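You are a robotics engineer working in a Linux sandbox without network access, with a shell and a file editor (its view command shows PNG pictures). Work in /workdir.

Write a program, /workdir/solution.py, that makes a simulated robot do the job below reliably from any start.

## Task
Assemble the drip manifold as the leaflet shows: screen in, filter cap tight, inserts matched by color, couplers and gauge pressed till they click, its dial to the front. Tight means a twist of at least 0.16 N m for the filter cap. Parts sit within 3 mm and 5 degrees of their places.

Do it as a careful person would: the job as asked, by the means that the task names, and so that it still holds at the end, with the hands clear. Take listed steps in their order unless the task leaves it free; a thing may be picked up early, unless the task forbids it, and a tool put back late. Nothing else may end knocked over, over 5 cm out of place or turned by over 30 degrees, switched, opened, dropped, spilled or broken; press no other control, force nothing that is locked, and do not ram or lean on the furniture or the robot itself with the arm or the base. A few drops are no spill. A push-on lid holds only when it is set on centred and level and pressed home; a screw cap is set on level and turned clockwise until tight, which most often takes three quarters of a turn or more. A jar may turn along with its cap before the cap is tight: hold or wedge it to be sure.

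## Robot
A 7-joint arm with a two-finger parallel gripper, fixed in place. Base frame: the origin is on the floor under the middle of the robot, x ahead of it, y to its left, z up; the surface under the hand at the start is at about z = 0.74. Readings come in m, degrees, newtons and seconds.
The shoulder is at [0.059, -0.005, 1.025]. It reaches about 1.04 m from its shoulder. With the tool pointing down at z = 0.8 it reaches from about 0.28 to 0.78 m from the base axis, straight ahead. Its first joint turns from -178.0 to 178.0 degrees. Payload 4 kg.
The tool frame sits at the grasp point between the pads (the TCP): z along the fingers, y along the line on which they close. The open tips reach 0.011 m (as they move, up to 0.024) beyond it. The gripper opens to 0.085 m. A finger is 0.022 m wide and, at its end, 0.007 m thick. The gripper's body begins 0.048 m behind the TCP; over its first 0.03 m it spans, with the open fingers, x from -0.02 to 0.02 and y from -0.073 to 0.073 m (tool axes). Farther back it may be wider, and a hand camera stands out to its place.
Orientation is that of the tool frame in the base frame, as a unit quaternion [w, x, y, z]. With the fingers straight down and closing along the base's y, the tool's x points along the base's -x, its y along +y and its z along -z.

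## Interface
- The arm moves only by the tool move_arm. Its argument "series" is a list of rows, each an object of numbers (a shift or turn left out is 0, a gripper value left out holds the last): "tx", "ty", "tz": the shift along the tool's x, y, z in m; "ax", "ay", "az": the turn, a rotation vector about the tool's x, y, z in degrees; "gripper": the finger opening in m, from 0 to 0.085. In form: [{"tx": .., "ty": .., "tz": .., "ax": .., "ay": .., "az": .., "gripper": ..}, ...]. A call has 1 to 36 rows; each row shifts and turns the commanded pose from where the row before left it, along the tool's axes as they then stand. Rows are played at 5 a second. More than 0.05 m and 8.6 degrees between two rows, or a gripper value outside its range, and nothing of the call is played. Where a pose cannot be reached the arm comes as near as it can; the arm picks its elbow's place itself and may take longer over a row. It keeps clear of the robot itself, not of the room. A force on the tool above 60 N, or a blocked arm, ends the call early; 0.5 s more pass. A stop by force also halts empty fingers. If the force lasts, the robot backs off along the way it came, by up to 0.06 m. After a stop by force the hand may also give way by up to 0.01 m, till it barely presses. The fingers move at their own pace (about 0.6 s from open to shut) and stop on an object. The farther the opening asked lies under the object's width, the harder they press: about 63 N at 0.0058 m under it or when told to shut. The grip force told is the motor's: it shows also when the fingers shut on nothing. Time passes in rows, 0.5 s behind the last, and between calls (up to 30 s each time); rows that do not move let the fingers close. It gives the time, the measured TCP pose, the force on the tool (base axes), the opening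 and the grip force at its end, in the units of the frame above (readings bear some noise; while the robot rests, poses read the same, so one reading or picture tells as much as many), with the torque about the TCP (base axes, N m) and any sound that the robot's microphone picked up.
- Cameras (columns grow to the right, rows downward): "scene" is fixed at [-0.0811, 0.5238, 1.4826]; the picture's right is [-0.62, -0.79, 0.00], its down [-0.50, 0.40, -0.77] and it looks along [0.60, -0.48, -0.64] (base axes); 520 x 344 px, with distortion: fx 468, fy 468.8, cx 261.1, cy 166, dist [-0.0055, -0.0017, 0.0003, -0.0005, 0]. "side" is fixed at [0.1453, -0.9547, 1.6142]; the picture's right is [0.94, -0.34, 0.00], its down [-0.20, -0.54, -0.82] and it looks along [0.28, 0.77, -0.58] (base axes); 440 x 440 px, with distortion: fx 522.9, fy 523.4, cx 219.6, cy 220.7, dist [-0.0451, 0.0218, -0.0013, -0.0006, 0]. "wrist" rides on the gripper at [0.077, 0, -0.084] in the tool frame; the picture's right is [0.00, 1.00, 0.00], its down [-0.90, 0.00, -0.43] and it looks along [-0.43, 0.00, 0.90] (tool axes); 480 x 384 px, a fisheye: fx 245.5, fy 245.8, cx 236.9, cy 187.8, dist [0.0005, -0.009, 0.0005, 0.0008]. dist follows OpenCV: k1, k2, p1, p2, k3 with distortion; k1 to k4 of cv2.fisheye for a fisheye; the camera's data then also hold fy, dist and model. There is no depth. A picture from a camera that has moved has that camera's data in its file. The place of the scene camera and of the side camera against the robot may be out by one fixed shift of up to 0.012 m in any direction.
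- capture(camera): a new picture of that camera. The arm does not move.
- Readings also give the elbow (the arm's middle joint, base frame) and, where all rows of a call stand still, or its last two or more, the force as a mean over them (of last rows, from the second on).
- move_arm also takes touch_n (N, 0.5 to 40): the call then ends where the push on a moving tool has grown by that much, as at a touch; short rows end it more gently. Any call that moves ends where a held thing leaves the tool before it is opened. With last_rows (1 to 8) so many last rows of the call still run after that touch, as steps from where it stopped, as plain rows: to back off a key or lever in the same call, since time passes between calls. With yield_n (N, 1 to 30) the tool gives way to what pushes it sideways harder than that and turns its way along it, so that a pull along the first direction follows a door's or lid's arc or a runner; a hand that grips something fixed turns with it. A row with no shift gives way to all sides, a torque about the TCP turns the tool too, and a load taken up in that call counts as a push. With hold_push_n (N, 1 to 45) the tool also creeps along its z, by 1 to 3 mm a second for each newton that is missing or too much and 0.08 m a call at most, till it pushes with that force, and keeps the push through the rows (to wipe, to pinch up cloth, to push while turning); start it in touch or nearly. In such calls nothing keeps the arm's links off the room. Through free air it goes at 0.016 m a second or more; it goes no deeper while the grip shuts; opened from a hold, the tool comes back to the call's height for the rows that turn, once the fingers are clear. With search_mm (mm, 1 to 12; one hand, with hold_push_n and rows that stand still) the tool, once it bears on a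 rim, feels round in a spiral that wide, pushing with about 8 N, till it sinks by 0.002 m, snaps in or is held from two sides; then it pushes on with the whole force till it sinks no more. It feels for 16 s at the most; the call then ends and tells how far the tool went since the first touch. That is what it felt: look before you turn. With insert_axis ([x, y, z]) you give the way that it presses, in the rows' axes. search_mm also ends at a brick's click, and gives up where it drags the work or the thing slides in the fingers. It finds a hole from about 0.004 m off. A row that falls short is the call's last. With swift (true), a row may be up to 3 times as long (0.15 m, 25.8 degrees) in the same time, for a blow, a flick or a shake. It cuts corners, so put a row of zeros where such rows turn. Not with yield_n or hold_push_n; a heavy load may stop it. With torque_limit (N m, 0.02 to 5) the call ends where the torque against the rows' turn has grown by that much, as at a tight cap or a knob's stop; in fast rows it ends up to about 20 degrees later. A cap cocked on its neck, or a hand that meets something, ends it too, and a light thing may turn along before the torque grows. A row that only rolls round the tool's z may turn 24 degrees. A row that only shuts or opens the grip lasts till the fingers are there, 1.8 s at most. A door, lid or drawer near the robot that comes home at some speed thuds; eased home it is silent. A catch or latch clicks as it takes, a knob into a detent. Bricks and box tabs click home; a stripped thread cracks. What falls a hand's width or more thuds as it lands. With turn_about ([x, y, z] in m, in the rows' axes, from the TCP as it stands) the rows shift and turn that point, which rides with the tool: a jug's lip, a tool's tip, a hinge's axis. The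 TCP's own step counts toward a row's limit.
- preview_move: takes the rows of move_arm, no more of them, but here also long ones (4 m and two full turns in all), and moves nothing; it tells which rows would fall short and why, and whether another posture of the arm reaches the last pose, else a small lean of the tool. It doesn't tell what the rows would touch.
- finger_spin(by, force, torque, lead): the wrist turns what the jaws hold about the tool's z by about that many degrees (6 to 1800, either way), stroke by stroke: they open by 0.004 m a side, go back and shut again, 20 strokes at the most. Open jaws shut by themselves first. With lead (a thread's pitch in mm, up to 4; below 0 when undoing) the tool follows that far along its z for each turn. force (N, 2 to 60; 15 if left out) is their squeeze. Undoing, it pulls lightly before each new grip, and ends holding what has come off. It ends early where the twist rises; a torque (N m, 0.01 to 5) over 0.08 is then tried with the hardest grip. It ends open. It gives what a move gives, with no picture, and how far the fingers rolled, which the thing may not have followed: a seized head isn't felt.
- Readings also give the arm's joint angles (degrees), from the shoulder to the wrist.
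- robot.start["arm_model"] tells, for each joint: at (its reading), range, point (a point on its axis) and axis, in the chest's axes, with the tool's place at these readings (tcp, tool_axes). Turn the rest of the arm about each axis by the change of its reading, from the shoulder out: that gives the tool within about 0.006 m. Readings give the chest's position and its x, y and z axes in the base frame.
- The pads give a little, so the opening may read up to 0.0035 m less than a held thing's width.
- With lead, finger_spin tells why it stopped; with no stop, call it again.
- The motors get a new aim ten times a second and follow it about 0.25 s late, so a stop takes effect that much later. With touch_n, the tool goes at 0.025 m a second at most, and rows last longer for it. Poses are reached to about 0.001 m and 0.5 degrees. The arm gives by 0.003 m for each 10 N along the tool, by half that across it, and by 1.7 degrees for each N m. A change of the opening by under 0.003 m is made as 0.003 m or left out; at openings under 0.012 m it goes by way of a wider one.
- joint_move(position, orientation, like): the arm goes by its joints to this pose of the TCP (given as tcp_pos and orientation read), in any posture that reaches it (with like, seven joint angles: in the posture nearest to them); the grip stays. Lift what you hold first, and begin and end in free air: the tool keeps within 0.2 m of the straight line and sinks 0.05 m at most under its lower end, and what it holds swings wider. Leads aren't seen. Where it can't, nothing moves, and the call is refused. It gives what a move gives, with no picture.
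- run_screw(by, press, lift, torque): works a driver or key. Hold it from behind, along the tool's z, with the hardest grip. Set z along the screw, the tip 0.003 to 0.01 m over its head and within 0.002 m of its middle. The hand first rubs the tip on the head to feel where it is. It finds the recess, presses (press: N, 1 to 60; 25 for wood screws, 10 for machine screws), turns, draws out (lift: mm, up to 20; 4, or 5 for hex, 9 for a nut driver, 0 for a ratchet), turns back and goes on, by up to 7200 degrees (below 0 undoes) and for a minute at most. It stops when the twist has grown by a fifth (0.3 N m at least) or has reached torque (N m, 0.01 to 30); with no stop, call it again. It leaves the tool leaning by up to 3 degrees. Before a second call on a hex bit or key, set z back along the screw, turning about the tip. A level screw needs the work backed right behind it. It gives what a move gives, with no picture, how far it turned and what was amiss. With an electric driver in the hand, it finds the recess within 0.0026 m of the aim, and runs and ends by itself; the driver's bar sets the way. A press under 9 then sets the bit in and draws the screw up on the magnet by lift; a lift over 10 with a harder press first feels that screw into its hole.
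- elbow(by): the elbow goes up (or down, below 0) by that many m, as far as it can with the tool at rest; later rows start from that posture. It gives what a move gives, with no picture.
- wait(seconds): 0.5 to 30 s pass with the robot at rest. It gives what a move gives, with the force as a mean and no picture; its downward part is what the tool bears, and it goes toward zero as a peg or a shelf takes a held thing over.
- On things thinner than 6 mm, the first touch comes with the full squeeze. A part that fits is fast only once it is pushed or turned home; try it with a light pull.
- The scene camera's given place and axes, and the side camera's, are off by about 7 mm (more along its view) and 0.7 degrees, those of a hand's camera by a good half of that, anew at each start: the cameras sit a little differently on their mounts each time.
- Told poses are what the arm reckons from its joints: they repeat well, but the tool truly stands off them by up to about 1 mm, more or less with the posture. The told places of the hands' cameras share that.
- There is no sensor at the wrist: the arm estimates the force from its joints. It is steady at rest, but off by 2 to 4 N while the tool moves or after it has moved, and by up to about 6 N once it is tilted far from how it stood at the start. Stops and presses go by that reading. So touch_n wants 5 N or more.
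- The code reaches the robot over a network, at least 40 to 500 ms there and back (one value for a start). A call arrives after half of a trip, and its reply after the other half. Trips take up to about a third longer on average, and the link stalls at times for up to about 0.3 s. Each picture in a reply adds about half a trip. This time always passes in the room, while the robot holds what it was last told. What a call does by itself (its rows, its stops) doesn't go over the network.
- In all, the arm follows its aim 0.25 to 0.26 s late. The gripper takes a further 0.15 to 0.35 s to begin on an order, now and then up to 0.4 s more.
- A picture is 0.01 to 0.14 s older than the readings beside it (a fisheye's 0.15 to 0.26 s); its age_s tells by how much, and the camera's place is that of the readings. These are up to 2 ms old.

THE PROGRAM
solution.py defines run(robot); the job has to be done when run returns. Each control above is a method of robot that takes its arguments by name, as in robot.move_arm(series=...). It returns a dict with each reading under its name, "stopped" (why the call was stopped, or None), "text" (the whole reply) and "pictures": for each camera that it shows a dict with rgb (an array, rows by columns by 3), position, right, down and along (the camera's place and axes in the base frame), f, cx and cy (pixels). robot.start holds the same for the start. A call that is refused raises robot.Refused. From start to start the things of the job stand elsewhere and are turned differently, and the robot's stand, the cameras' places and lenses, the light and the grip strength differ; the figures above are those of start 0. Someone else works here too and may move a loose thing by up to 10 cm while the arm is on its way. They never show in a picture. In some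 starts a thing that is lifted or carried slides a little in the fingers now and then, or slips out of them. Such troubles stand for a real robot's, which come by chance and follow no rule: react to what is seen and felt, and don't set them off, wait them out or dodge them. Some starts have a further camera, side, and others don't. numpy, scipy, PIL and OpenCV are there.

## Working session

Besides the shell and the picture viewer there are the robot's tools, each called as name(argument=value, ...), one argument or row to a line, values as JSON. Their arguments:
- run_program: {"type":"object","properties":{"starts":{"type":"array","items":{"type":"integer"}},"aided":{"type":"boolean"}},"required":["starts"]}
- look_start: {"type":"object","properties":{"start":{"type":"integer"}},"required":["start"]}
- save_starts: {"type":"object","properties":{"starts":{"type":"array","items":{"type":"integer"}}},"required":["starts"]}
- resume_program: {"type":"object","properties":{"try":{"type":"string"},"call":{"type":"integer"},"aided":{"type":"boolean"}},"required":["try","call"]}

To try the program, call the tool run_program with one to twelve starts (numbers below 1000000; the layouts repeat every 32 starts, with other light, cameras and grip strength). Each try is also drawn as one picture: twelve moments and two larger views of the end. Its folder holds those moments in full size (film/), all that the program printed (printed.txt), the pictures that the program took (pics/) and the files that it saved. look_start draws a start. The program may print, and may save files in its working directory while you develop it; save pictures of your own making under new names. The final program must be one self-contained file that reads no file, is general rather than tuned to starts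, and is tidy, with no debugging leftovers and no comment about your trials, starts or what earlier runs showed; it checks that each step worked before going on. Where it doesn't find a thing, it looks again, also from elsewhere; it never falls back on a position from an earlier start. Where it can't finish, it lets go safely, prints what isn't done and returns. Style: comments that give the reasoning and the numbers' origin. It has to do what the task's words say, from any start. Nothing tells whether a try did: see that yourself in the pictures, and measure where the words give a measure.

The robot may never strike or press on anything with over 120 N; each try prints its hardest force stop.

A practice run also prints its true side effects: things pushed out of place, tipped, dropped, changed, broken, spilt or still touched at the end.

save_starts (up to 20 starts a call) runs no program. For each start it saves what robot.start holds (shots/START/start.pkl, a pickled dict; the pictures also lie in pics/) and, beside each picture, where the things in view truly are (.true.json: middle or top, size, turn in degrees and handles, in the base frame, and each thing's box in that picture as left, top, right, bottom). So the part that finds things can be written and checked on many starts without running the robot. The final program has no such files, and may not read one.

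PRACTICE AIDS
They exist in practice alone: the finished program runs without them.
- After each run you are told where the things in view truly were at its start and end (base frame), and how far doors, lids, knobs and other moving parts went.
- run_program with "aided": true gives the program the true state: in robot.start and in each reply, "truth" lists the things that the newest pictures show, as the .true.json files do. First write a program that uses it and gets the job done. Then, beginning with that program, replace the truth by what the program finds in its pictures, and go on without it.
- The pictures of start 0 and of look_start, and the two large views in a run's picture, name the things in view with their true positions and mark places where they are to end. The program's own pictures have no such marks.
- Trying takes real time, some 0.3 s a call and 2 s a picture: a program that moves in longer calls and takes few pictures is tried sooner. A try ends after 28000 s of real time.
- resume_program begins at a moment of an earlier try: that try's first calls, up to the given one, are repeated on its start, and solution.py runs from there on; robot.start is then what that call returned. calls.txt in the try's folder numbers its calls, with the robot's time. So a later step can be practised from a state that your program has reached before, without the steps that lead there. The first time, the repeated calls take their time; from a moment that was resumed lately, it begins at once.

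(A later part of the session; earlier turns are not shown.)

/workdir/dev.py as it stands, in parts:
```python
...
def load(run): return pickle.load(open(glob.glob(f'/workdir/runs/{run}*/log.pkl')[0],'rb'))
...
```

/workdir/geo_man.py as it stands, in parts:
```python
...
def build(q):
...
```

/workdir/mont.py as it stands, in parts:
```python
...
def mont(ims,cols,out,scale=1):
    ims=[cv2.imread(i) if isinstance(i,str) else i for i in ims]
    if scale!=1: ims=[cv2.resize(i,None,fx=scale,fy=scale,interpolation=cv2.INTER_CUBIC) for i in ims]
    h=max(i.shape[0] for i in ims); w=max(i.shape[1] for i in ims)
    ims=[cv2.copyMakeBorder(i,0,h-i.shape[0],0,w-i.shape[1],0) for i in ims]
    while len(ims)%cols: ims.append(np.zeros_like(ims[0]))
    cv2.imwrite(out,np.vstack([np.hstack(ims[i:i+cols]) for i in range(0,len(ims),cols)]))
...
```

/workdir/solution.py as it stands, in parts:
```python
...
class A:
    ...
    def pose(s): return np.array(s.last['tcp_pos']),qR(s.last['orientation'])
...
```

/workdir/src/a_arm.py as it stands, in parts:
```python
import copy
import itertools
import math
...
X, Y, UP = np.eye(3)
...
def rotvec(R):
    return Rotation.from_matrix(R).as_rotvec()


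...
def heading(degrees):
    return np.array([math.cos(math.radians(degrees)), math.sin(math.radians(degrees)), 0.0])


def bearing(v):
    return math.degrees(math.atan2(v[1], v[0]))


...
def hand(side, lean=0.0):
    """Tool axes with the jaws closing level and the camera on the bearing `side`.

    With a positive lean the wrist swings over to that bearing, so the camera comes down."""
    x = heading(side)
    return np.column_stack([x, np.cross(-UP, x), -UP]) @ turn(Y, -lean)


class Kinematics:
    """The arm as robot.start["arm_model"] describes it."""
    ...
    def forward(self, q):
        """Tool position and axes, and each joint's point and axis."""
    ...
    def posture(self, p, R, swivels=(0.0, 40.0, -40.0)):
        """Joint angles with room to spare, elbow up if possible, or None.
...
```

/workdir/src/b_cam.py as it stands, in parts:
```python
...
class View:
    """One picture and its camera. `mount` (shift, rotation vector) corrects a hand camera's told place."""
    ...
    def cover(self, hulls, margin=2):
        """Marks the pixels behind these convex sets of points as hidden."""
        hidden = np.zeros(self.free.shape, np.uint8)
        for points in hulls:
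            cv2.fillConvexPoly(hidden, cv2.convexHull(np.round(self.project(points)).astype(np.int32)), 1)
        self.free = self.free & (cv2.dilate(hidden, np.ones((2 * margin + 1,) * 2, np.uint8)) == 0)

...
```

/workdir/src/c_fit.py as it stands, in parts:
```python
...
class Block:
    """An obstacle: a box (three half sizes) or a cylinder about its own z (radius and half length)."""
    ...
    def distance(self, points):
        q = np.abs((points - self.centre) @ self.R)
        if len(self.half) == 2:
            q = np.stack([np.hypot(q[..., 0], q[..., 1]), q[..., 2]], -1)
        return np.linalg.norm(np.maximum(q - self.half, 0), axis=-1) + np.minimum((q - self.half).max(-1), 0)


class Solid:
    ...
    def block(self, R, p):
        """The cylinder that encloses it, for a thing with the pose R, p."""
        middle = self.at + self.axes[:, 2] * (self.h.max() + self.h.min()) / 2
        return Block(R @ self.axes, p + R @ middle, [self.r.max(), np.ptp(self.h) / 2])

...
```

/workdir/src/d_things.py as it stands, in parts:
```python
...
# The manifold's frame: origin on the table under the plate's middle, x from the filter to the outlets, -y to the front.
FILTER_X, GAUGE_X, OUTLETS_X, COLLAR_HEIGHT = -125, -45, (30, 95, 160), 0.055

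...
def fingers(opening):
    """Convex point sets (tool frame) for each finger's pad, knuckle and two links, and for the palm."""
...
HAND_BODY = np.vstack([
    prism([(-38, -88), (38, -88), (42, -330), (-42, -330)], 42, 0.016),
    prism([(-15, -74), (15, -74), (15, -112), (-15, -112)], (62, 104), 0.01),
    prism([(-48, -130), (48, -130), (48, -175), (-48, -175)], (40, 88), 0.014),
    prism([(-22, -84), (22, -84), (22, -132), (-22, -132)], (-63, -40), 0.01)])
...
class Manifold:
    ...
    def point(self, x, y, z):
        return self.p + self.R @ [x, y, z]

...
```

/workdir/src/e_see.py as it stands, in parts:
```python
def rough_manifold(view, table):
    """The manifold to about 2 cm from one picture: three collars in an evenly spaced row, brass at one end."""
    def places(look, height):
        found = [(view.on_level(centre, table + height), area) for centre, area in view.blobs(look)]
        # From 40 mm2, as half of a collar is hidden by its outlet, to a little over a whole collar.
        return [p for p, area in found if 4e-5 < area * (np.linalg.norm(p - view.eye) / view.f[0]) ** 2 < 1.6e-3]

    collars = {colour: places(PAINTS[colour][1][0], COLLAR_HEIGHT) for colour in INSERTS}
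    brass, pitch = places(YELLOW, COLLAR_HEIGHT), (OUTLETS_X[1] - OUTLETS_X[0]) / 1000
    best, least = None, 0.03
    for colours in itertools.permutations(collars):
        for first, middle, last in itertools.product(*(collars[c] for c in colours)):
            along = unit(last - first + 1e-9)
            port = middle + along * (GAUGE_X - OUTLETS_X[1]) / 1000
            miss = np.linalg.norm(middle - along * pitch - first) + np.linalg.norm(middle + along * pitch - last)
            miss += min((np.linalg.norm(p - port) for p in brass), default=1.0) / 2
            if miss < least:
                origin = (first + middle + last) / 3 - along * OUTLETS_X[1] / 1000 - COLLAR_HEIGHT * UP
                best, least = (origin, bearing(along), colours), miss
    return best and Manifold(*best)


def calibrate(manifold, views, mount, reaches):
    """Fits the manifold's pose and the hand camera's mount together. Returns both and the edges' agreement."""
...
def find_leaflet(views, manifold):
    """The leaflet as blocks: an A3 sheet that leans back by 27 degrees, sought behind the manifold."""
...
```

```bash
cd /workdir; cat exp/base.py; cat dev.py; cat tools_truth.py; cat t_rough.py; ls exp; cat mont.py show.py
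```

```text
import pickle
np.set_printoptions(precision=4,suppress=True,linewidth=170)
def qR(q): return Rotation.from_quat([q[1],q[2],q[3],q[0]]).as_matrix()
class A:
    def __init__(s,robot):
        s.r=robot; s.last=robot.start; s.log=[]; s.k=Kinematics(robot.start); s.truth=robot.start.get('truth')
    def pose(s): return np.array(s.last['tcp_pos']),qR(s.last['orientation'])
    def show(s,tag,p=None,R=None):
        p1,R1=s.pose(); L=s.last
        e='' if p is None else 'err %s %s'%(np.round((p1-p)*1000,1),np.round(np.degrees(rotvec(R@R1.T)),2))
        extra=[l for l in L['text'].split('\n') if l.split(':')[0] not in ('clock','tcp_pos','orientation','contact_force','ft_torque','opening','gripper_force','joint angles','elbow','chest position','chest axes',"joints allow a turn about the tool's z of")]
        print(tag,L['clock'],p1,e,'F',L['contact_force'],'o',L['opening'],L['gripper_force'],'q',np.round(L['joint angles']).astype(int),extra)
    def jm(s,p,R):
        p=np.array(p,float); q=s.k.solve(p,R)
        if s.k.slack(q)<3: print('no ik',p,q); return False
        x=Rotation.from_matrix(R).as_quat()
        s.last=s.r.joint_move(position=[float(v) for v in p],orientation=[float(x[3]),float(x[0]),float(x[1]),float(x[2])],like=[float(v) for v in q])
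        return True
    def go(s,p,R=None,grip=None,step=0.03,still=0,tag='go',**kw):
        p0,R0=s.pose(); p=np.array(p,float)
        if R is None: R=R0
        rv=rotvec(R0.T@R)
        n=max(1,math.ceil(np.linalg.norm(p-p0)/step),math.ceil(np.degrees(np.linalg.norm(rv))/7))
        rows=[];Rc=R0
        for i in range(n):
            t=Rc.T@(p-p0)/n; a=np.degrees(rv/n)
            row=dict(tx=t[0],ty=t[1],tz=t[2],ax=a[0],ay=a[1],az=a[2])
            if grip is not None: row['gripper']=grip
            rows.append({k:float(v) for k,v in row.items()}); Rc=Rc@Rotation.from_rotvec(rv/n).as_matrix()
        rows+=[{'tx':0.0}]*still
        s.last=s.r.move_arm(series=rows,**kw); s.show(tag,p,R)
    def grip(s,w):
        s.last=s.r.move_arm(series=[{'gripper':w},{'tx':0.0}]); s.show('grip')
    def cap(s,tag,cam='wrist'):
        r=s.r.capture(camera=cam); s.truth=r.get('truth')
        s.log.append(dict(tag=tag,pic=r['pictures'][cam],cam=cam,last={k:v for k,v in s.last.items() if k!='pictures'},truth=r.get('truth'))); return r
    def save(s): pickle.dump(s.log,open('log.pkl','wb'))
    def find(s,name): return [t for t in s.truth if name in t['name']]
import glob,pickle,sys,time
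exec(''.join(open(f).read() for f in sorted(glob.glob('/workdir/src/*.py'))))
from mont import mont
np.set_printoptions(precision=4,suppress=True,linewidth=170)
def load(run): return pickle.load(open(glob.glob(f'/workdir/runs/{run}*/log.pkl')[0],'rb'))
def bgr(v): return np.ascontiguousarray(v.rgb[...,::-1].astype(np.uint8))
def overlay(view,sights,scale=3,box=None,reach=2):
    im=cv2.resize(bgr(view),None,fx=scale,fy=scale,interpolation=cv2.INTER_CUBIC)
    allp=[]
    for shape,R,p in sights:
        pts,px,n,st=shape.outline(view,R,p); off,con=find_edges(view,px,n,st,reach); allp.append(px)
        for a,o,c in zip(px,off,con):
            cv2.circle(im,tuple(np.round(((a+0.5)*scale-0.5)*8).astype(int).tolist()),6,(0,255,0) if abs(o)<0.5 and c>0.12 else (0,255,255) if abs(o)<1 and c>0.12 else (255,0,255),-1,cv2.LINE_AA,3)
    if box:
        allp=np.vstack(allp)
        c=((allp.min(0)+allp.max(0))/2*scale).astype(int) if len(allp) else np.array([240,190])*scale
        im=cv2.copyMakeBorder(im,box,box,box,box,0)[c[1]+box//2:c[1]+box//2+box,c[0]+box//2:c[0]+box//2+box]
    return im
def locate(shape,P):
    # (solid, segment, share, angle) for points on the shape
    best=np.full(len(P),np.inf); out=np.zeros((len(P),4))
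    for si,s in enumerate(shape.solids):
        q=(P-s.at)@s.axes; r=np.hypot(q[:,0],q[:,1]); h=q[:,2]; a=np.arctan2(q[:,1],q[:,0])
        for k in range(len(s.r)-1):
            d=np.array([s.r[k+1]-s.r[k],s.h[k+1]-s.h[k]]); f=np.clip(((r-s.r[k])*d[0]+(h-s.h[k])*d[1])/(d@d),0,1)
            e=np.hypot(r-s.r[k]-f*d[0],h-s.h[k]-f*d[1]); m=e<best-1e-9
            best[m]=e[m]; out[m]=np.c_[np.full(len(P),si),np.full(len(P),k),f,a][m]
    return out
def place(shape,loc):
    P=np.zeros((len(loc),3))
    for si,s in enumerate(shape.solids):
        m=loc[:,0]==si; k=loc[m,1].astype(int); f=loc[m,2]; a=loc[m,3]
        r=s.r[k]*(1-f)+s.r[k+1]*f; h=s.h[k]*(1-f)+s.h[k+1]*f
        P[m]=np.c_[r*np.cos(a),r*np.sin(a),h]@s.axes.T+s.at
    return P
def fit_shape(build,params,sights,x,spread,reaches=(5,4,3,2,2,2),psig=2.0):
    # build(dict)->shape ; sights(x)->[(view,R,p)]
    names=list(params); n=len(x); z0=np.r_[x,[params[k] for k in names]]; z=z0.copy(); sp=np.r_[spread,[psig]*len(names)]
    for reach in reaches:
        sh=build(dict(zip(names,z[n:]))); found=[]
        for v,R,p in sights(z[:n]):
            pts,px,nn,st=sh.outline(v,R,p); off,con=find_edges(v,px,nn,st,reach)
            found.append((locate(sh,pts),nn,px+off[:,None]*nn,con))
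        con=np.concatenate([f[3] for f in found])
        def miss(y):
            s2=build(dict(zip(names,y[n:])))
            return np.concatenate([((v.project(place(s2,l)@R.T+p)-e)*nn).sum(1) for (v,R,p),(l,nn,e,_) in zip(sights(y[:n]),found)])
        m=miss(z); J=np.column_stack([(miss(z+0.01*d)-m)/0.01 for d in np.diag(sp)]); left=m
        for tol in (reach,reach/2,reach/4,reach/4):
            w=np.minimum(con/0.4,1)**2/(1+(left/tol)**2)**2
            mv=-np.linalg.solve(J.T@(J*w[:,None])+np.eye(len(z)),J.T@(w*m)+(z-z0)/sp); left=m+J@mv
        z=z+mv*sp
    print('n',len(m),'median',np.median(np.abs(left[con>0.2])).round(3),'agree',np.mean((np.abs(left)<1)&(con>0.12)).round(3))
    return z[:n],dict(zip(names,np.round(z[n:],2).tolist()))
import json,glob
def truth(s):
    out={}
    for f in glob.glob(f'shots/{s}/pics/*.true.json'):
        for t in json.load(open(f))['things']:
            out[(t['name'],tuple(t['centre']))]=t
    return list(out.values())
from dev import *
for s in range(20):
    st=pickle.load(open(f'shots/{s}/start.pkl','rb'))
    out=[]
    for c in ('wrist','scene','side'):
        v=View(st['pictures'][c])
        if c=='wrist': v.cover([f@v.tool.T+v.tcp for f in fingers(0.085)],6)
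        m=rough_manifold(v,0.74)
        out.append('-' if m is None else '%s %.0f %s'%(m.p[:2].round(3),m.yaw,''.join(c[0] for c in m.colours)))
    print(s,out)
mount=np.r_[np.array([-3.16,-1.0,5.45])/1000,np.radians([0.07,-0.16,-0.56])]
ims=[]
for l in [l for l in load('005') if l['tag']=='fing'][:4]:
    v=View(l['pic'],mount); v.cover([f@v.tool.T+v.tcp for f in fingers(l['last']['opening'])],0)
    im=np.clip(bgr(v)*1.5,0,255).astype(np.uint8); e=cv2.morphologyEx(v.free.astype(np.uint8),cv2.MORPH_GRADIENT,np.ones((2,2)))>0; im[e]=(0,255,0); ims.append(im[170:])
mont(ims,2,'view/a.png',1.6)
base.py
calib.py
mech1.py
mech2.py
mech3.py
import cv2, numpy as np, sys
def mont(ims,cols,out,scale=1):
    ims=[cv2.imread(i) if isinstance(i,str) else i for i in ims]
    if scale!=1: ims=[cv2.resize(i,None,fx=scale,fy=scale,interpolation=cv2.INTER_CUBIC) for i in ims]
    h=max(i.shape[0] for i in ims); w=max(i.shape[1] for i in ims)
    ims=[cv2.copyMakeBorder(i,0,h-i.shape[0],0,w-i.shape[1],0) for i in ims]
    while len(ims)%cols: ims.append(np.zeros_like(ims[0]))
    cv2.imwrite(out,np.vstack([np.hstack(ims[i:i+cols]) for i in range(0,len(ims),cols)]))
if __name__=='__main__':
    mont(sys.argv[4:],int(sys.argv[1]),sys.argv[3],float(sys.argv[2]))
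from dev import *
L=load(sys.argv[1]); idx=eval(sys.argv[2]); box=eval(sys.argv[3]) if len(sys.argv)>3 else (120,110,360,350)
print([(i,l['tag']) for i,l in enumerate(L)])
ims=[]
for i in idx:
    im=bgr(View(L[i]['pic']))[box[1]:box[3],box[0]:box[2]][::-1,::-1].copy()
    im=cv2.resize(im,None,fx=400/im.shape[1],fy=400/im.shape[1],interpolation=cv2.INTER_CUBIC)
    cv2.putText(im,f"{i} {L[i]['tag']}",(4,16),0,0.55,(0,255,255),1); ims.append(im)
mont(ims,4,'view/a.png')
```

```bash
cd /workdir; python3 -c "
from dev import *
ims=[]
for s in (0,1,6,9,12,15):
    st=pickle.load(open(f'shots/{s}/start.pkl','rb'))
    ims.append(np.ascontiguousarray(st['pictures']['scene']['rgb'][...,::-1]))
mont(ims,2,'view/a.png',1.5)
"; cat exp/mech3.py; cat shots/1/pics/000_scene.true.json | head -c 2500; sed -n 1,40p runs/008_start0/printed.txt | cut -c1-260
```

```text
def run(robot):
    a=A.__new__(A); a.r=robot; a.last=robot.start; a.log=[]; a.truth=None
    a.k=Kinematics(robot.start if 'arm_model' in robot.start else pickle.load(open('/workdir/shots/0/start.pkl','rb')))
    a.last=robot.wait(seconds=0.5)
    M=np.array([0.54,0.09,0.74])
    def port(x): return M+[0,-x/1000,0]
    def views(tag,c,z,sides):
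        for side,lean in sides:
            if a.jm([c[0],c[1],z],hand(side,lean)): a.cap(tag)
    c=np.array([0.583,-0.303,0.768])
    a.jm([c[0],c[1],0.92],hand(-90))
    views('coupler',c,0.83,[(-120,0),(-150,25),(-90,30),(-90,-25),(0,0),(60,25),(-90,0)])
    a.go([c[0],c[1],0.775],still=1); a.cap('coupler')
    a.grip(0.02); a.cap('coupler_h')
    a.go([c[0],c[1],0.90]); a.cap('coupler_h')
    h=port(30)
    a.jm([h[0],h[1],0.9],hand(-90))
    a.go([h[0],h[1],0.875],still=1); a.cap('coupler_h')
    a.go([h[0],h[1],0.83],touch_n=8,step=0.005,tag='ins'); a.cap('coupler_h')
    for f in (15,30,45):
        a.last=robot.move_arm(series=[{'tz':0.0}]*10,hold_push_n=f); a.show('push%d'%f)
    a.cap('coupler_h'); print(a.find('coupler'))
    a.go(a.pose()[0]+[0,0,0.02],touch_n=8,step=0.003,tag='pull')
    a.grip(0.06); a.cap('coupler_in')
    a.go([h[0],h[1],0.92],grip=0.085);a.cap('coupler_in'); print(a.find('coupler'))
    c=np.array([0.669,-0.187,0.781])
    a.jm([c[0],c[1],0.92],hand(-93))
    a.go([c[0],c[1],0.85],grip=0.045,still=1)
    a.go([c[0],c[1],0.808],still=1); a.cap('gauge')
    a.grip(0.01); a.cap('gauge_h')
    a.go([c[0],c[1],0.92]); a.cap('gauge_h')
    h=port(-45)
    a.jm([h[0],h[1],0.92],hand(-90))
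    a.go([h[0],h[1],0.885],still=1); a.cap('gauge_h')
    a.go([h[0],h[1],0.84],touch_n=8,step=0.005,tag='ins'); a.cap('gauge_h')
    for f in (15,30,45):
        a.last=robot.move_arm(series=[{'tz':0.0}]*10,hold_push_n=f); a.show('push%d'%f)
    a.cap('gauge_h'); print(a.find('gauge'))
    a.go(a.pose()[0]+[0,0,0.02],touch_n=8,step=0.003,tag='pull')
    a.grip(0.05); a.cap('gauge_in')
    a.go([h[0],h[1],0.93],grip=0.085);a.cap('gauge_in'); print(a.find('gauge'))
    views('gauge_in',h,0.91,[(-130,35),(130,35),(0,30),(90,40)])
    a.save()
{"time_s": 0.0, "things": [{"name": "filter screen", "centre": [0.458, 0.407, 0.775], "size": [0.026, 0.026, 0.07], "yaw": -82.0, "tilt": 0, "foot_top_z": [0.74, 0.81], "box": [236, 289, 249, 316]}, {"name": "red flow insert", "centre": [0.597, -0.134, 0.761], "size": [0.014, 0.014, 0.032], "yaw": -83.0, "tilt": 0, "foot_top_z": [0.745, 0.777], "box": [225, 120, 230, 126]}, {"name": "green flow insert", "centre": [0.506, -0.145, 0.761], "size": [0.014, 0.014, 0.032], "yaw": -83.0, "tilt": 0, "foot_top_z": [0.745, 0.777], "box": [255, 120, 260, 127]}, {"name": "blue flow insert", "centre": [0.552, -0.139, 0.761], "size": [0.014, 0.014, 0.032], "yaw": -83.0, "tilt": 0, "foot_top_z": [0.745, 0.777], "box": [240, 120, 245, 127]}, {"name": "filter cap", "centre": [0.629, 0.399, 0.762], "size": [0.049, 0.047, 0.044], "yaw": -174.0, "tilt": 0, "foot_top_z": [0.74, 0.784], "box": [149, 276, 175, 306]}, {"name": "pressure gauge", "centre": [0.649, -0.128, 0.781], "size": [0.042, 0.022, 0.071], "yaw": -83.0, "tilt": 0, "foot_top_z": [0.746, 0.817], "box": [204, 108, 213, 126]}, {"name": "hose coupler", "centre": [0.457, -0.236, 0.768], "size": [0.034, 0.032, 0.056], "yaw": -85.0, "tilt": 0, "foot_top_z": [0.74, 0.796], "box": [271, 99, 283, 117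]}, {"name": "hose coupler", "centre": [0.64, -0.239, 0.768], "size": [0.034, 0.032, 0.056], "yaw": -89.0, "tilt": 0, "foot_top_z": [0.74, 0.796], "box": [215, 93, 226, 111]}, {"name": "hose coupler", "centre": [0.705, -0.273, 0.756], "size": [0.034, 0.032, 0.056], "yaw": -96.0, "tilt": 90, "foot_top_z": [0.74, 0.772], "box": [193, 89, 211, 100]}, {"name": "parts holder", "centre": [0.577, -0.136, 0.751], "size": [0.05, 0.19, 0.022], "yaw": -83.0, "tilt": 0, "foot_top_z": [0.74, 0.762], "box": [201, 120, 265, 136]}]}go 347.4 [ 0.5825 -0.3035  0.7753] err [-0.5 -0.5  0.3] [-0.08 -0.08  0.  ] F [1.3, -0.2, -2.5] o 0.0853 0.0 q [-30  55   2  69  -2  55 -59] []
grip 349.8 [ 0.5826 -0.3036  0.7758]  F [1.2, -0.3, -2.3] o 0.0332 62.7 q [-30  55   2  69  -2  55 -59] ['mean force: [1.27, -0.23, -2.36]']
go 352.1 [ 0.5826 -0.3025  0.8999] err [-0.4  0.5 -0.1] [ 0.   -0.16  0.  ] F [-0.5, -0.6, -3.3] o 0.0332 63.0 q [-29  47   3  62  -2  71 -58] []
go 356.7 [0.5397 0.0604 0.8745] err [-0.3  0.4 -0.5] [0. 0. 0.] F [1.2, 0.1, -1.1] o 0.0332 62.6 q [  8  34   2  94  -2  53 -96] []
ins 360.1 [0.5406 0.0595 0.8351] err [ 0.6 -0.5  5.1] [0. 0. 0.] F [0.9, -0.3, -1.2] o 0.0332 62.8 q [  8  37   1  96  -1  47 -96] ["stopped in row 9: the force on the tool changed by as much as was asked; the commanded pose now lies on the row's line, as far 
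push15 363.3 [0.5408 0.0598 0.8348]  F [-3.0, 0.0, 14.8] o 0.0332 62.8 q [  8  37   1  96  -1  47 -96] ['mean force: [-2.85, -0.18, 13.88]']
push30 366.1 [0.5403 0.0598 0.8338]  F [-8.1, -1.3, 30.2] o 0.0332 62.5 q [  8  37   1  96  -1  46 -96] ['mean force: [-7.72, -1.2, 28.48]', 'heard: snap']
push45 368.9 [0.5405 0.06   0.8299]  F [-12.8, -2.7, 44.7] o 0.0328 62.7 q [  8  38   1  96  -1  46 -96] ['mean force: [-11.75, -2.37, 42.07]']
[{'name': 'hose coupler', 'centre': [0.395, -0.164, 0.768], 'size': [0.034, 0.032, 0.056], 'yaw': -59.0, 'tilt': 0, 'foot_top_z': [0.74, 0.796]}, {'name': 'hose coupler', 'centre': [0.54, 0.06, 0.826], 'size': [0.034, 0.032, 0.056], 'yaw': -87.0, 'tilt': 0, 'f
pull 370.6 [0.5405 0.06   0.8299] err [  0.   0. -20.] [ 0.08 -0.24 -0.  ] F [-0.1, -0.7, -1.1] o 0.0328 62.4 q [  8  38   2  96  -2  46 -95] ["stopped in row 2: the force on the tool changed by as much as was asked; the commanded pose now lies on the row's li
grip 372.4 [0.5399 0.059  0.83  ]  F [-0.7, -1.0, -1.0] o 0.0603 0.0 q [  8  38   2  96  -2  46 -95] ['mean force: [-0.27, -0.58, -1.1]']
go 374.7 [0.5403 0.0601 0.9197] err [ 0.3  0.1 -0.3] [0.08 0.08 0.  ] F [0.7, -1.9, -2.3] o 0.0853 0.1 q [  9  30   3  90  -2  60 -95] []
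[{'name': 'hose coupler', 'centre': [0.395, -0.164, 0.768], 'size': [0.034, 0.032, 0.056], 'yaw': -59.0, 'tilt': 0, 'foot_top_z': [0.74, 0.796]}, {'name': 'hose coupler', 'centre': [0.54, 0.06, 0.826], 'size': [0.034, 0.032, 0.056], 'yaw': -87.0, 'tilt': 0, 'f
go 379.5 [ 0.67   -0.1862  0.8503] err [1.  0.8 0.3] [0.08 0.08 0.49] F [-0.4, -0.5, -0.5] o 0.0452 0.1 q [-17  54   1  56   0  70 -76] []
go 380.9 [ 0.6685 -0.1865  0.8075] err [-0.5  0.5 -0.5] [0. 0. 0.] F [-0.6, -1.2, -1.4] o 0.0452 0.1 q [-17  57   1  59  -1  64 -76] []
grip 383.7 [ 0.6687 -0.1864  0.8079]  F [-0.2, -1.3, -1.0] o 0.02 51.6 q [-17  57   1  59  -1  64 -76] ['mean force: [-0.4, -1.28, -1.21]']
go 385.8 [ 0.6688 -0.1874  0.9196] err [-0.2 -0.4 -0.4] [-0.08 -0.08  0.  ] F [0.0, -0.2, -2.9] o 0.02 52.6 q [-16  51   2  50  -1  79 -75] []
go 390.3 [0.54   0.1344 0.8846] err [ 0.  -0.6 -0.4] [ 0.08 -0.08  0.  ] F [-0.7, -0.8, -3.2] o 0.02 52.2 q [  16   35    0   90    0   56 -106] []
ins 393.2 [0.5398 0.1357 0.8551] err [-0.2  0.7 15.1] [0. 0. 0.] F [0.5, -1.8, -1.6] o 0.02 52.5 q [  16   37    0   92    0   51 -106] ["stopped in row 8: the force on the tool changed by as much as was asked; the commanded pose now lies on the row's line, as
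push15 396.5 [0.5403 0.1358 0.8549]  F [-3.2, -2.4, 15.3] o 0.02 52.7 q [  16   37    1   92    0   51 -106] ['mean force: [-2.71, -2.13, 13.35]']
push30 399.3 [0.5405 0.1365 0.8538]  F [-7.2, -3.9, 28.8] o 0.02 52.6 q [  16   37    1   92    0   51 -106] ['mean force: [-7.07, -3.76, 28.05]', 'heard: snap']
push45 402.1 [0.5405 0.1365 0.8538]  F [-12.3, -5.3, 44.7] o 0.02 51.8 q [  16   37    1   92    0   51 -106] ['mean force: [-11.92, -5.2, 43.23]']
[{'name': 'pressure gauge', 'centre': [0.54, 0.135, 0.828], 'size': [0.042, 0.022, 0.071], 'yaw': -90.0, 'tilt': 0, 'foot_top_z': [0.792, 0.863]}]
pull 403.8 [0.5404 0.1365 0.8537] err [ -0.1   0.  -20.1] [0. 0. 0.] F [0.5, -1.8, 0.5] o 0.02 52.8 q [  17   37    1   92   -1   51 -105] ["stopped in row 2: the force on the tool changed by as much as was asked; the commanded pose now lies on the row's line,
grip 405.4 [0.5399 0.1353 0.8537]  F [0.0, -2.0, -1.4] o 0.0496 0.0 q [  16   37    1   92   -1   51 -105] ['mean force: [0.5, -1.79, -1.27]']
go 407.3 [0.5395 0.1352 0.9304] err [-0.5  0.2  0.4] [-0.08  0.08  0.  ] F [0.5, -2.3, -2.4] o 0.0853 0.1 q [  17   31    2   86   -1   62 -105] []
[{'name': 'pressure gauge', 'centre': [0.54, 0.135, 0.828], 'size': [0.042, 0.022, 0.071], 'yaw': -90.0, 'tilt': 0, 'foot_top_z': [0.792, 0.863]}]
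```

View /workdir/view/a.png

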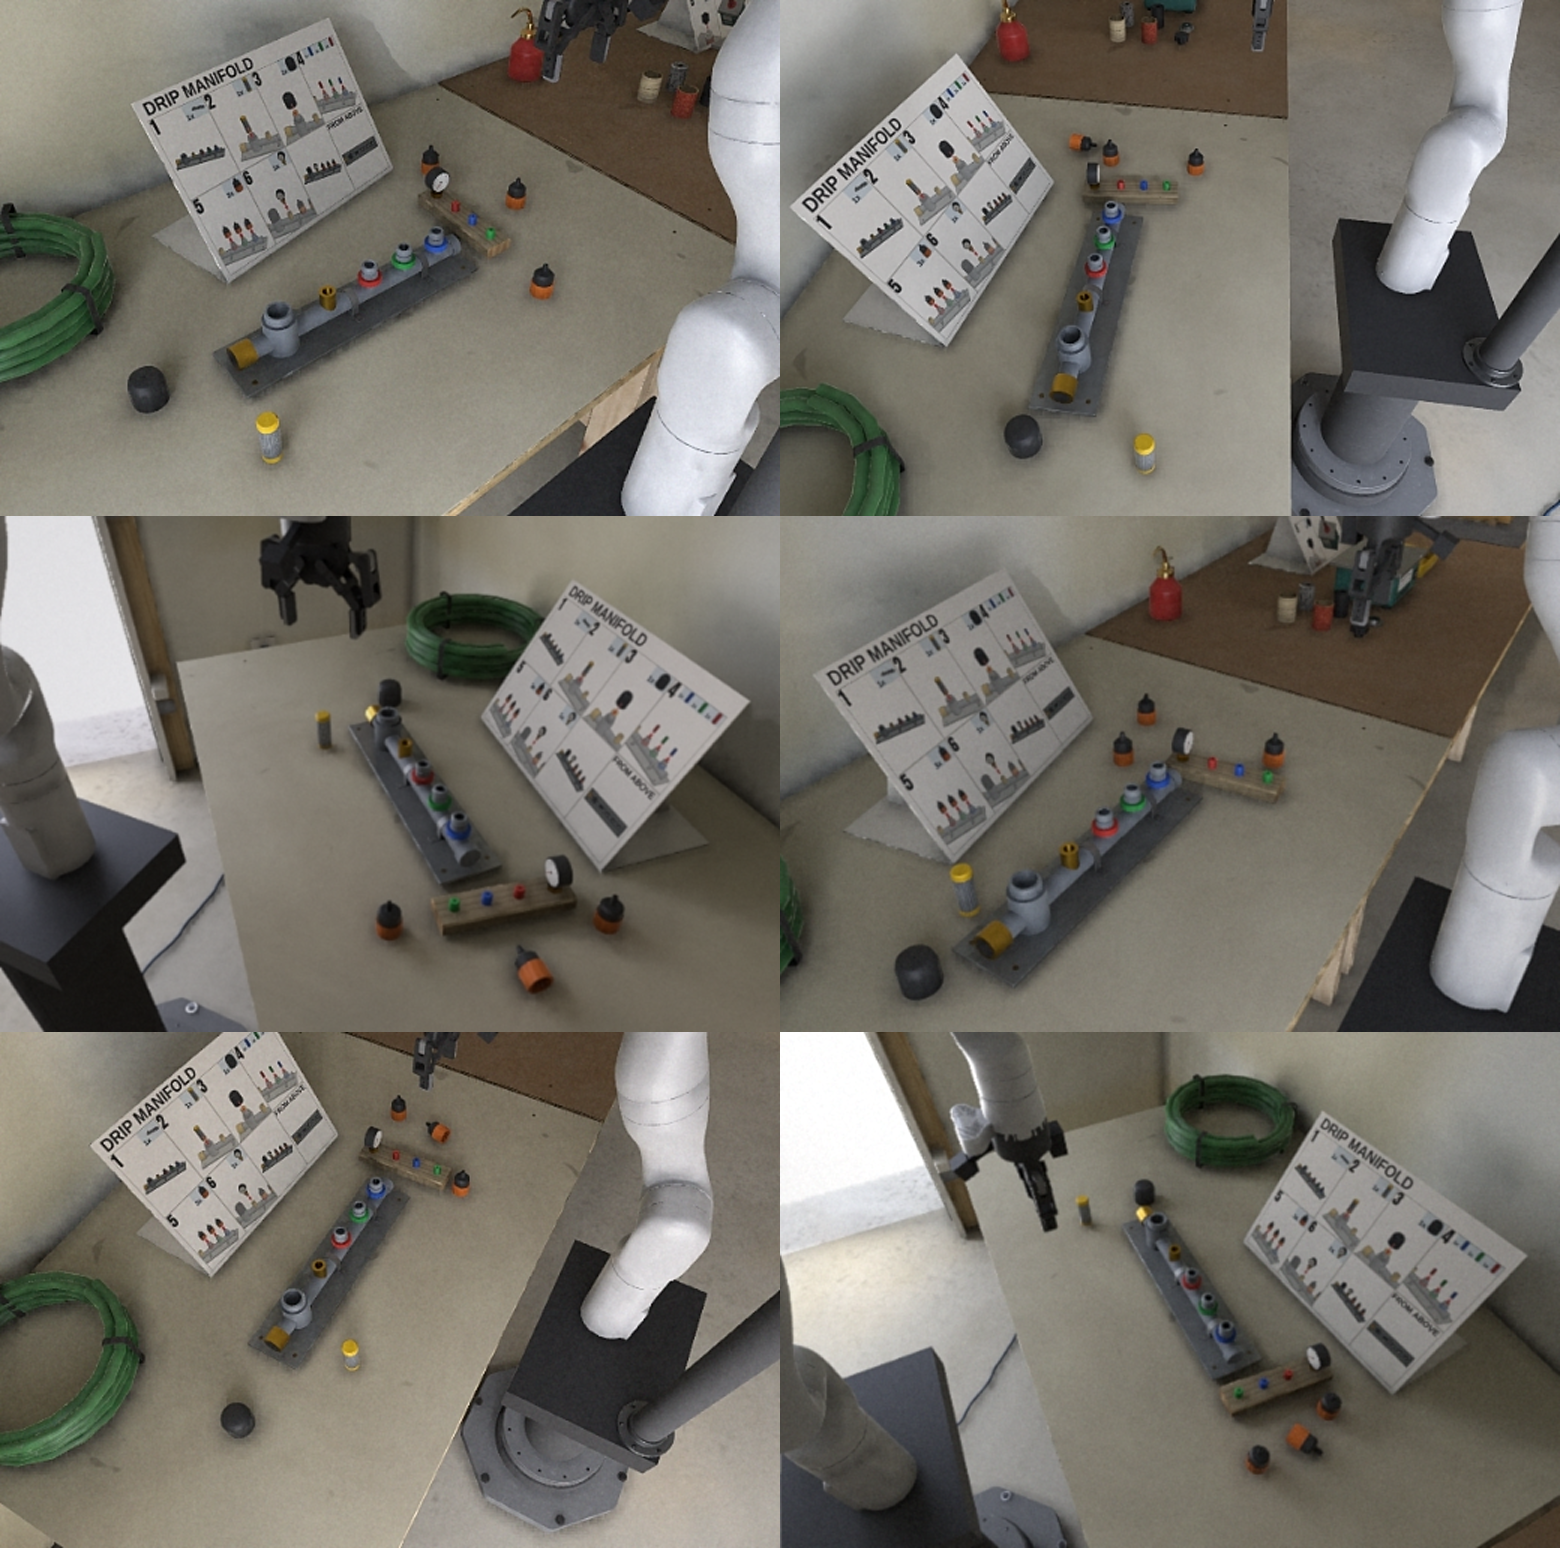

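```bash
cd /workdir; python3 - <<'E'
from dev import *
for s in range(20):
    st=pickle.load(open(f'shots/{s}/start.pkl','rb'))
    k=Kinematics(st)
    print(s,st['tcp_pos'],st['orientation'],np.round(st['joint angles']).astype(int),k.shoulder.round(3),list(st['pictures']))
print([k for k in st]); print(st['arm_model']['range'], k.reach); print({k:v for k,v in st['pictures']['wrist'].items() if k!='rgb'})
E
grep -h "stopped" runs/00[678]*/printed.txt | sed 's/.*\] \[/[/' | cut -c1-420 | sort | uniq | head; ls runs/008_start0; cat runs/006_start0/calls.txt | tail -22 | cut -c1-200
```

```text
0 [0.4295, -0.1946, 1.0998] [0.0, 0.0, 1.0, -0.001] [  -7   15   29   81   -7   86 -145] [ 0.06  -0.     1.025] ['scene', 'wrist', 'side']
1 [0.3596, -0.2857, 1.0299] [-0.001, -0.001, 1.0, 0.0] [ -38   16    8   91   -2   73 -134] [0.06  0.    1.025] ['scene', 'wrist', 'side']
2 [0.2919, 0.355, 1.0233] [0.0, 0.0, 1.0, 0.001] [ 55  17  -2  90   0  72 123] [0.06  0.    1.025] ['scene', 'wrist', 'side']
3 [0.4775, 0.2594, 1.0617] [0.0, 0.0, 1.0, 0.0] [ 21  26 -18  71   8  84 142] [ 0.06  -0.     1.025] ['scene', 'wrist', 'side']
4 [0.4397, -0.1356, 1.0938] [0.001, -0.001, 1.0, 0.0] [  -1   12   24   84   -5   84 -155] [0.06  0.    1.025] ['scene', 'wrist', 'side']
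5 [0.4669, 0.1339, 1.0027] [0.001, -0.001, 1.0, 0.0] [-15  26 -50  91  21  72 142] [0.06  0.    1.025] ['scene', 'wrist', 'side']
6 [0.2742, -0.3492, 1.0868] [-0.003, 0.003, 1.0, 0.001] [ -56   14    3   83    0   83 -121] [ 0.06  -0.     1.025] ['scene', 'wrist', 'side']
7 [0.459, -0.0222, 1.0603] [0.0, 0.0, 1.0, 0.0] [124 -44  81  91  43  96 139] [ 0.06  -0.     1.025] ['scene', 'wrist', 'side']
8 [0.4722, 0.0226, 1.0405] [0.0, -0.001, 1.0, 0.0] [-38  26 -62  88  23  79 154] [0.06  0.    1.025] ['scene', 'wrist', 'side']
9 [0.3367, -0.3124, 1.0258] [0.001, 0.0, 1.0, 0.001] [ -48   16    1   91    0   73 -131] [ 0.06  -0.     1.025] ['scene', 'wrist', 'side']
10 [0.4589, 0.0293, 1.0791] [0.0, -0.001, 1.0, 0.0] [-45  39 -92  85  39  95 136] [0.06  0.    1.025] ['scene', 'wrist', 'side']
11 [0.4603, 0.0014, 1.07] [0.0, 0.0, 1.0, 0.0] [-48  41 -94  86  41  95 138] [0.06  0.    1.025] ['scene', 'wrist', 'side']
12 [0.4884, -0.1561, 0.9999] [0.001, -0.002, 1.0, -0.002] [   9   26   43   88  -18   73 -143] [0.06  0.    1.025] ['scene', 'wrist', 'side']
13 [0.5103, 0.0757, 1.0182] [0.001, 0.001, 1.0, 0.001] [-23  31 -54  84  25  78 148] [0.06  0.    1.025] ['scene', 'wrist', 'side']
14 [0.5278, -0.1304, 1.0089] [0.0, 0.0, 1.0, 0.0] [  11   30   44   81  -20   77 -146] [ 0.06  -0.     1.025] ['scene', 'wrist', 'side']
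15 [0.4147, 0.173, 1.024] [0.0, 0.0, 1.0, 0.0] [ -3  17 -38  94  11  72 143] [ 0.06  -0.     1.025] ['scene', 'wrist', 'side']
16 [0.4593, -0.0202, 1.0444] [-0.001, 0.002, 1.0, 0.001] [126 -50  75  93  49  99 132] [ 0.06  -0.     1.025] ['scene', 'wrist', 'side']
17 [0.5235, 0.0589, 1.0432] [0.0, 0.0, 1.0, 0.0] [-29  36 -66  78  32  86 145] [0.06  0.    1.025] ['scene', 'wrist', 'side']
18 [0.482, -0.2514, 1.004] [0.0, -0.001, 1.0, 0.0] [ -14   28   28   80  -13   75 -138] [0.06  0.    1.025] ['scene', 'wrist', 'side']
19 [0.4478, 0.1057, 1.0567] [0.001, 0.001, 1.0, 0.002] [-34  42 -93  88  42  93 123] [0.06  0.    1.025] ['scene', 'wrist', 'side']
['stopped', 'text', 'clock', 'tcp_pos', 'orientation', 'contact_force', 'ft_torque', 'opening', 'gripper_force', 'joint angles', 'elbow', 'chest position', 'chest axes', 'pictures', 'arm_model']
[[-175.0, 175.0], [-126.0, 126.0], [-175.0, 175.0], [2.0, 145.0], [-175.0, 175.0], [-117.0, 117.0], [-175.0, 175.0]] 0.7132183968325545
{'position': array([0.3712, 0.1057, 1.141 ]), 'right': array([0.0018, 1.    , 0.0031]), 'down': array([ 0.9021, -0.003 ,  0.4316]), 'along': array([ 0.4316,  0.002 , -0.9021]), 'f': 245.5, 'cx': 236.9, 'cy': 187.8, 'fy': 245.8, 'dist': array([ 0.0005, -0.009 ,  0.0005,  0.0008]), 'model': 'fisheye', 'age_s': 0.184}
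["stopped in row 13: the force on the tool changed by as much as was asked; the commanded pose now lies on the row's line, as far along as the tool got"]
["stopped in row 2: the force on the tool changed by as much as was asked; the commanded pose now lies on the row's line, as far along as the tool got"]
["stopped in row 7: the force on the tool changed by as much as was asked; the commanded pose now lies on the row's line, as far along as the tool got"]
["stopped in row 8: the force on the tool changed by as much as was asked; the commanded pose now lies on the row's line, as far along as the tool got"]
["stopped in row 9: the force on the tool changed by as much as was asked; the commanded pose now lies on the row's line, as far along as the tool got"]
['mean force: [1.23, -0.45, -0.82]', 'fingers rolled: 335.0', 'strokes: 4', 'stopped: the twist at the wrist rose to the torque asked for']
dict_keys(['stopped', 'text', 'clock', 'tcp_pos', 'orientation', 'contact_force', 'ft_torque', 'opening', 'gripper_force', 'joint angles', 'elbow', "joints allow a turn about the tool's z of", 'chest position', 'chest axes', 'truth', 'pictures', 'arm_model'])
calls.txt
film
film.png
log.pkl
pics
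printed.txt
solution.py
37 80.1 s joint_move
38 80.5 s capture
39 86.0 s joint_move
40 86.3 s capture
41 89.3 s joint_move
42 89.7 s capture
43 97.2 s joint_move
44 97.5 s capture
45 99.0 s move_arm
46 99.3 s capture
47 101.4 s move_arm
48 101.7 s capture
49 103.7 s move_arm
50 104.0 s capture
51 106.8 s joint_move
52 107.1 s capture
53 110.6 s move_arm
54 110.9 s capture
55 162.6 s finger_spin
56 162.9 s capture
57 164.5 s move_arm
58 164.8 s capture
```

```bash
cd /workdir; cat > src/f_move.py <<'E'


TABLE = 0.74
LOOSE_HEIGHT = 0.08  # no loose part stands higher; they may be moved at any time, so all travel stays above
TRAVEL_GAP = 0.015
TOUCH = 8.0  # N; the force reading is off by up to 4 N in motion


class Trouble(Exception):
    """A step went otherwise than planned."""


def layer(top):
    """Everything below this height, as an obstacle."""
    return Block(np.eye(3), [0, 0, top - 1], [3, 3, 1])


@functools.lru_cache(maxsize=None)
def hand_points(millimetres):
    return np.vstack(fingers(millimetres / 1000) + [HAND_BODY])


def gaps(points, blocks):
    """The least distance from the points to each block; a thinned set will do for the far ones."""
    rough = [block.distance(points[::23]).min() for block in blocks]
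    return np.array([block.distance(points).min() if gap < 0.07 else gap for block, gap in zip(blocks, rough)])


class Arm:
    """The robot's controls in the base frame, with the latest readings."""

    def __init__(self, robot):
        self.robot, self.kinematics, self.mount = robot, Kinematics(robot.start), np.zeros(6)
        self.load = np.zeros((0, 3))  # points on what the fingers hold, in the tool frame
        self.read(robot.start)

    def read(self, reply):
        self.p, self.q = np.array(reply["tcp_pos"]), np.array(reply["joint angles"])
        self.R = Rotation.from_quat(np.roll(reply["orientation"], -1)).as_matrix()
        self.opening = min(max(reply["opening"], 0.0), 0.085)
        return reply

    def body(self):
        return np.vstack([hand_points(round(1000 * self.opening)), self.load])

    def view(self, picture):
        view = View(picture, self.mount)
        # The fingers' model is good to 2 mm, which is 5 px at their distance.
        view.cover([points @ view.tool.T + view.tcp for points in fingers(self.opening)], 4)
        return view

    def look(self):
        self.read(self.robot.wait(seconds=0.5))  # the picture is up to 0.26 s old
        return self.view(self.robot.capture(camera="wrist")["pictures"]["wrist"])

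    def grip(self, opening):
        self.read(self.robot.move_arm(series=[{"gripper": float(np.clip(opening, 0, 0.085))}, {"tz": 0.0}]))

    def glide(self, p, R=None, touch=None):
        """In a straight line to this pose. Returns why it stopped early, if it did."""
        twist = rotvec(self.R.T @ (self.R if R is None else R))
        step = 0.005 if touch else 0.025
        count = max(math.ceil(np.linalg.norm(p - self.p) / step), math.ceil(np.degrees(np.linalg.norm(twist)) / 6), 1)
        count, rows = min(count, 35), []
        for i in range(count):
            shift = (p - self.p) / count @ self.R @ cv2.Rodrigues(twist * i / count)[0]
            rows.append(dict(zip(("tx", "ty", "tz", "ax", "ay", "az"), map(float, [*shift, *np.degrees(twist / count)]))))
        guard = {"touch_n": touch} if touch else {}
        return self.read(self.robot.move_arm(series=rows + [{"tz": 0.0}], **guard))["stopped"]

    def raised(self, p, R, height):
        """The pose lifted to this height and drawn toward the shoulder until it can be reached, with its joints."""
        p, inward = np.array([p[0], p[1], height]), -heading(bearing(p - self.kinematics.shoulder))
        for shift in np.arange(0, 0.25, 0.02):
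            q = self.kinematics.posture(p + shift * inward, R)
            if q is not None:
                return p + shift * inward, R, q
        return None

    def least_gap(self, postures, blocks):
        """The hand's least distance from the blocks while the joints turn evenly from posture to posture."""
        body, least = self.body(), np.inf
        for a, b in zip(postures, postures[1:]):
            for q in np.linspace(a, b, 2 + int(np.abs(b - a).max() / 2.5)):
                p, R = self.kinematics.forward(q)[:2]
                least = min(least, gaps(body @ R.T + p, blocks).min())
        return least

    def travel(self, p, R, blocks):
        """By the joints to a pose in free air, over the lowest way that stays clear of the blocks."""
        goal = self.kinematics.posture(p, R)
        if goal is None:
            raise Trouble("a pose is out of reach")
        needed = min(TRAVEL_GAP, *(self.least_gap([q, q], blocks) for q in (self.q, goal))) - 0.003
        for height in min(self.p[2], p[2]) + np.arange(0, 0.45, 0.025):
            way = [self.raised(*end, height) for end in ((self.p, self.R), (p, R)) if end[0][2] < height - 0.01]
            way.append((p, R, goal))
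            if None not in way and self.least_gap([self.q] + [q for _, _, q in way], blocks) > needed:
                break
        else:
            raise Trouble("no free way")
        for p, R, q in way:
            orientation = np.roll(Rotation.from_matrix(R).as_quat(), 1)
            reply = self.read(self.robot.joint_move(position=p.tolist(), orientation=orientation.tolist(), like=q.tolist()))
            if reply["stopped"]:
                raise Trouble(reply["stopped"])
E
sed -i 's/^import itertools/import functools\nimport itertools/; /least_squares/d' src/a_arm.py
python3 - <<'E'
import re
f='/workdir/src/e_see.py'; s=open(f).read()
s=s.replace('''            port = middle + along * (GAUGE_X - OUTLETS_X[1]) / 1000
            miss = np.linalg.norm(middle - along * pitch - first) + np.linalg.norm(middle + along * pitch - last)
            miss += min((np.linalg.norm(p - port) for p in brass), default=1.0) / 2
''','''            miss = np.linalg.norm(middle - along * pitch - first) + np.linalg.norm(middle + along * pitch - last)
            for x in (GAUGE_X, INLET_X):
                expected = middle + along * (x - OUTLETS_X[1]) / 1000
                miss += min([np.linalg.norm(p - expected) for p in brass] + [0.09]) / 4
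''').replace("best, least = None, 0.03\n","best, least = None, 0.04\n")
open(f,'w').write(s)
f='/workdir/src/d_things.py'; s=open(f).read()
s=s.replace("FILTER_X, GAUGE_X, OUTLETS_X, COLLAR_HEIGHT = -125,","INLET_X, FILTER_X, GAUGE_X, OUTLETS_X, COLLAR_HEIGHT = -187, -125,")
open(f,'w').write(s)
E
python3 t_rough.py
cat > exp/log.py <<'E'


import pickle, time, traceback
np.set_printoptions(precision=4, suppress=True, linewidth=170)
class Logged:
    def __init__(s, robot):
        s._r = robot; s.start = robot.start; s.Refused = robot.Refused; s.log = [('start', {}, robot.start)]; s.truth = robot.start.get('truth')
    def __getattr__(s, name):
        f = getattr(s._r, name)
        def call(**kw):
            try: r = f(**kw)
            except s.Refused as e:
                s.log.append((name, kw, str(e))); print('   REFUSED', name, e); raise
            s.log.append((name, kw, {k: v for k, v in r.items() if k != 'arm_model'}))
            if name == 'capture': s.truth = r.get('truth')
            odd = [l for l in r['text'].split('\n') if l.split(':')[0] in ('heard',) or (l.startswith('stopped') and 'changed by as much' not in l)]
            if odd: print('   [%d] %s' % (len(s.log) - 1, name), [l[:150] for l in odd])
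            return r
        return call
_run = run
def run(robot):
    robot = Logged(robot); t = time.process_time()
    try: _run(robot)
    except Exception: print(traceback.format_exc())
    pickle.dump(robot.log, open('log.pkl', 'wb'))
    print('calls', len(robot.log), 'pics', sum(l[0] == 'capture' for l in robot.log), 'cpu %.0f' % (time.process_time() - t))
E
cat > exp/survey.py <<'E'


def run(robot):
    arm = Arm(robot)
    unknown = [layer(TABLE + 0.28)]
    views = [arm.view(p) if c == "wrist" else View(p) for c, p in robot.start["pictures"].items()]
    guesses = [m for m in (rough_manifold(v, TABLE) for v in views) if m]
    m = guesses[0]
    arm.grip(0.085)
    out = bearing(m.p)
    arm.travel(m.p - 0.06 * heading(out) + 0.32 * UP, hand(out, -15), unknown)
    top = arm.look()
    m = rough_manifold(top, TABLE)
    m, _, agree = calibrate(m, [top], np.zeros(6), (12, 8, 5, 3, 2))
    print(m.p, m.yaw, agree)
    views = [top]
    for x, y, z, side, lean in [(-0.2, -0.03, 0.32, 180, -10), (0.3, -0.03, 0.32, 0, -10)]:
        arm.travel(m.point(x, y, z), hand(m.yaw + side, lean), unknown)
        views.append(arm.look())
    blocks = [layer(TABLE + 0.1)] + find_leaflet(views, m)
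    for x, y, z, side, lean in [(0.33, 0.0, 0.17, 0, -10), (0.12, 0, 0.16, 0, 20), (-0.08, 0, 0.16, 0, -20), (0.03, -0.02, 0.17, 90, 0),
            (0.28, 0.0, 0.17, 180, -10), (0.08, 0, 0.16, 180, -20), (-0.1, 0, 0.16, 180, 20), (-0.25, 0.0, 0.17, 180, -10), (-0.2, 0.0, 0.17, 0, -10)]:
        try:
            arm.travel(m.point(x, y, z), hand(m.yaw + side, lean), blocks)
            views.append(arm.look())
        except Trouble as t: print(x, y, z, side, lean, t)
E
cat > build.sh <<'E'
#!/bin/bash
# ./build.sh final | dev | NAME
cd /workdir
case "$1" in
  final) cat src/*.py > solution.py;;
  dev) cat src/*.py exp/log.py exp/trace.py > solution.py;;
  *) cat src/*.py exp/$1.py exp/log.py > solution.py;;
esac
E
./build.sh survey
```

```text
0 ['[0.533 0.084] -91 rgb', '[0.531 0.116] -90 rgb', '[0.55  0.075] -91 rgb']
1 ['[0.583 0.136] -94 rgb', '[0.611 0.143] -90 rgb', '[0.6   0.135] -91 rgb']
2 ['-', '[0.639 0.253] -90 rgb', '[0.635 0.245] -91 rgb']
3 ['[0.577 0.247] -88 rgb', '[0.587 0.245] -91 rgb', '[0.584 0.235] -91 rgb']
4 ['-', '[0.617 0.118] -91 rgb', '[0.626 0.136] -89 rgb']
5 ['[0.581 0.145] -92 rgb', '[0.555 0.113] -92 rgb', '[0.566 0.163] -90 rgb']
6 ['[ 0.404 -0.415] -135 rgb', '[ 0.407 -0.424] -136 rgb', '[ 0.431 -0.41 ] -135 rgb']
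7 ['[0.585 0.186] -91 rgb', '[0.581 0.193] -91 rgb', '[0.589 0.185] -91 rgb']
8 ['[0.58  0.186] -90 rgb', '[0.585 0.206] -89 rgb', '[0.574 0.17 ] -91 rgb']
9 ['[0.529 0.086] -93 rgb', '[0.516 0.137] -91 rgb', '[0.516 0.114] -90 rgb']
10 ['[0.572 0.145] -89 rgb', '[0.581 0.136] -90 rgb', '[0.582 0.123] -92 rgb']
11 ['[0.58  0.187] -90 rgb', '[0.58  0.207] -90 rgb', '-']
12 ['[0.535 0.125] -91 rgb', '[0.541 0.114] -91 rgb', '[0.533 0.133] -92 rgb']
13 ['[0.537 0.138] -89 rgb', '[0.539 0.131] -91 rgb', '[0.53  0.138] -90 rgb']
14 ['[0.584 0.185] -91 rgb', '[0.582 0.208] -90 rgb', '[0.607 0.182] -91 rgb']
15 ['-', '[0.627 0.128] -91 rgb', '[0.637 0.12 ] -91 rgb']
16 ['[0.526 0.134] -91 rgb', '[0.535 0.157] -90 rgb', '[0.544 0.146] -91 rgb']
17 ['[0.534 0.233] -92 rgb', '[0.521 0.257] -89 rgb', '[0.537 0.251] -91 rgb']
18 ['[0.542 0.125] -91 rgb', '[0.539 0.174] -92 rgb', '[0.531 0.127] -90 rgb']
19 ['-', '[0.628 0.068] -92 rgb', '[0.639 0.102] -90 rgb']
```

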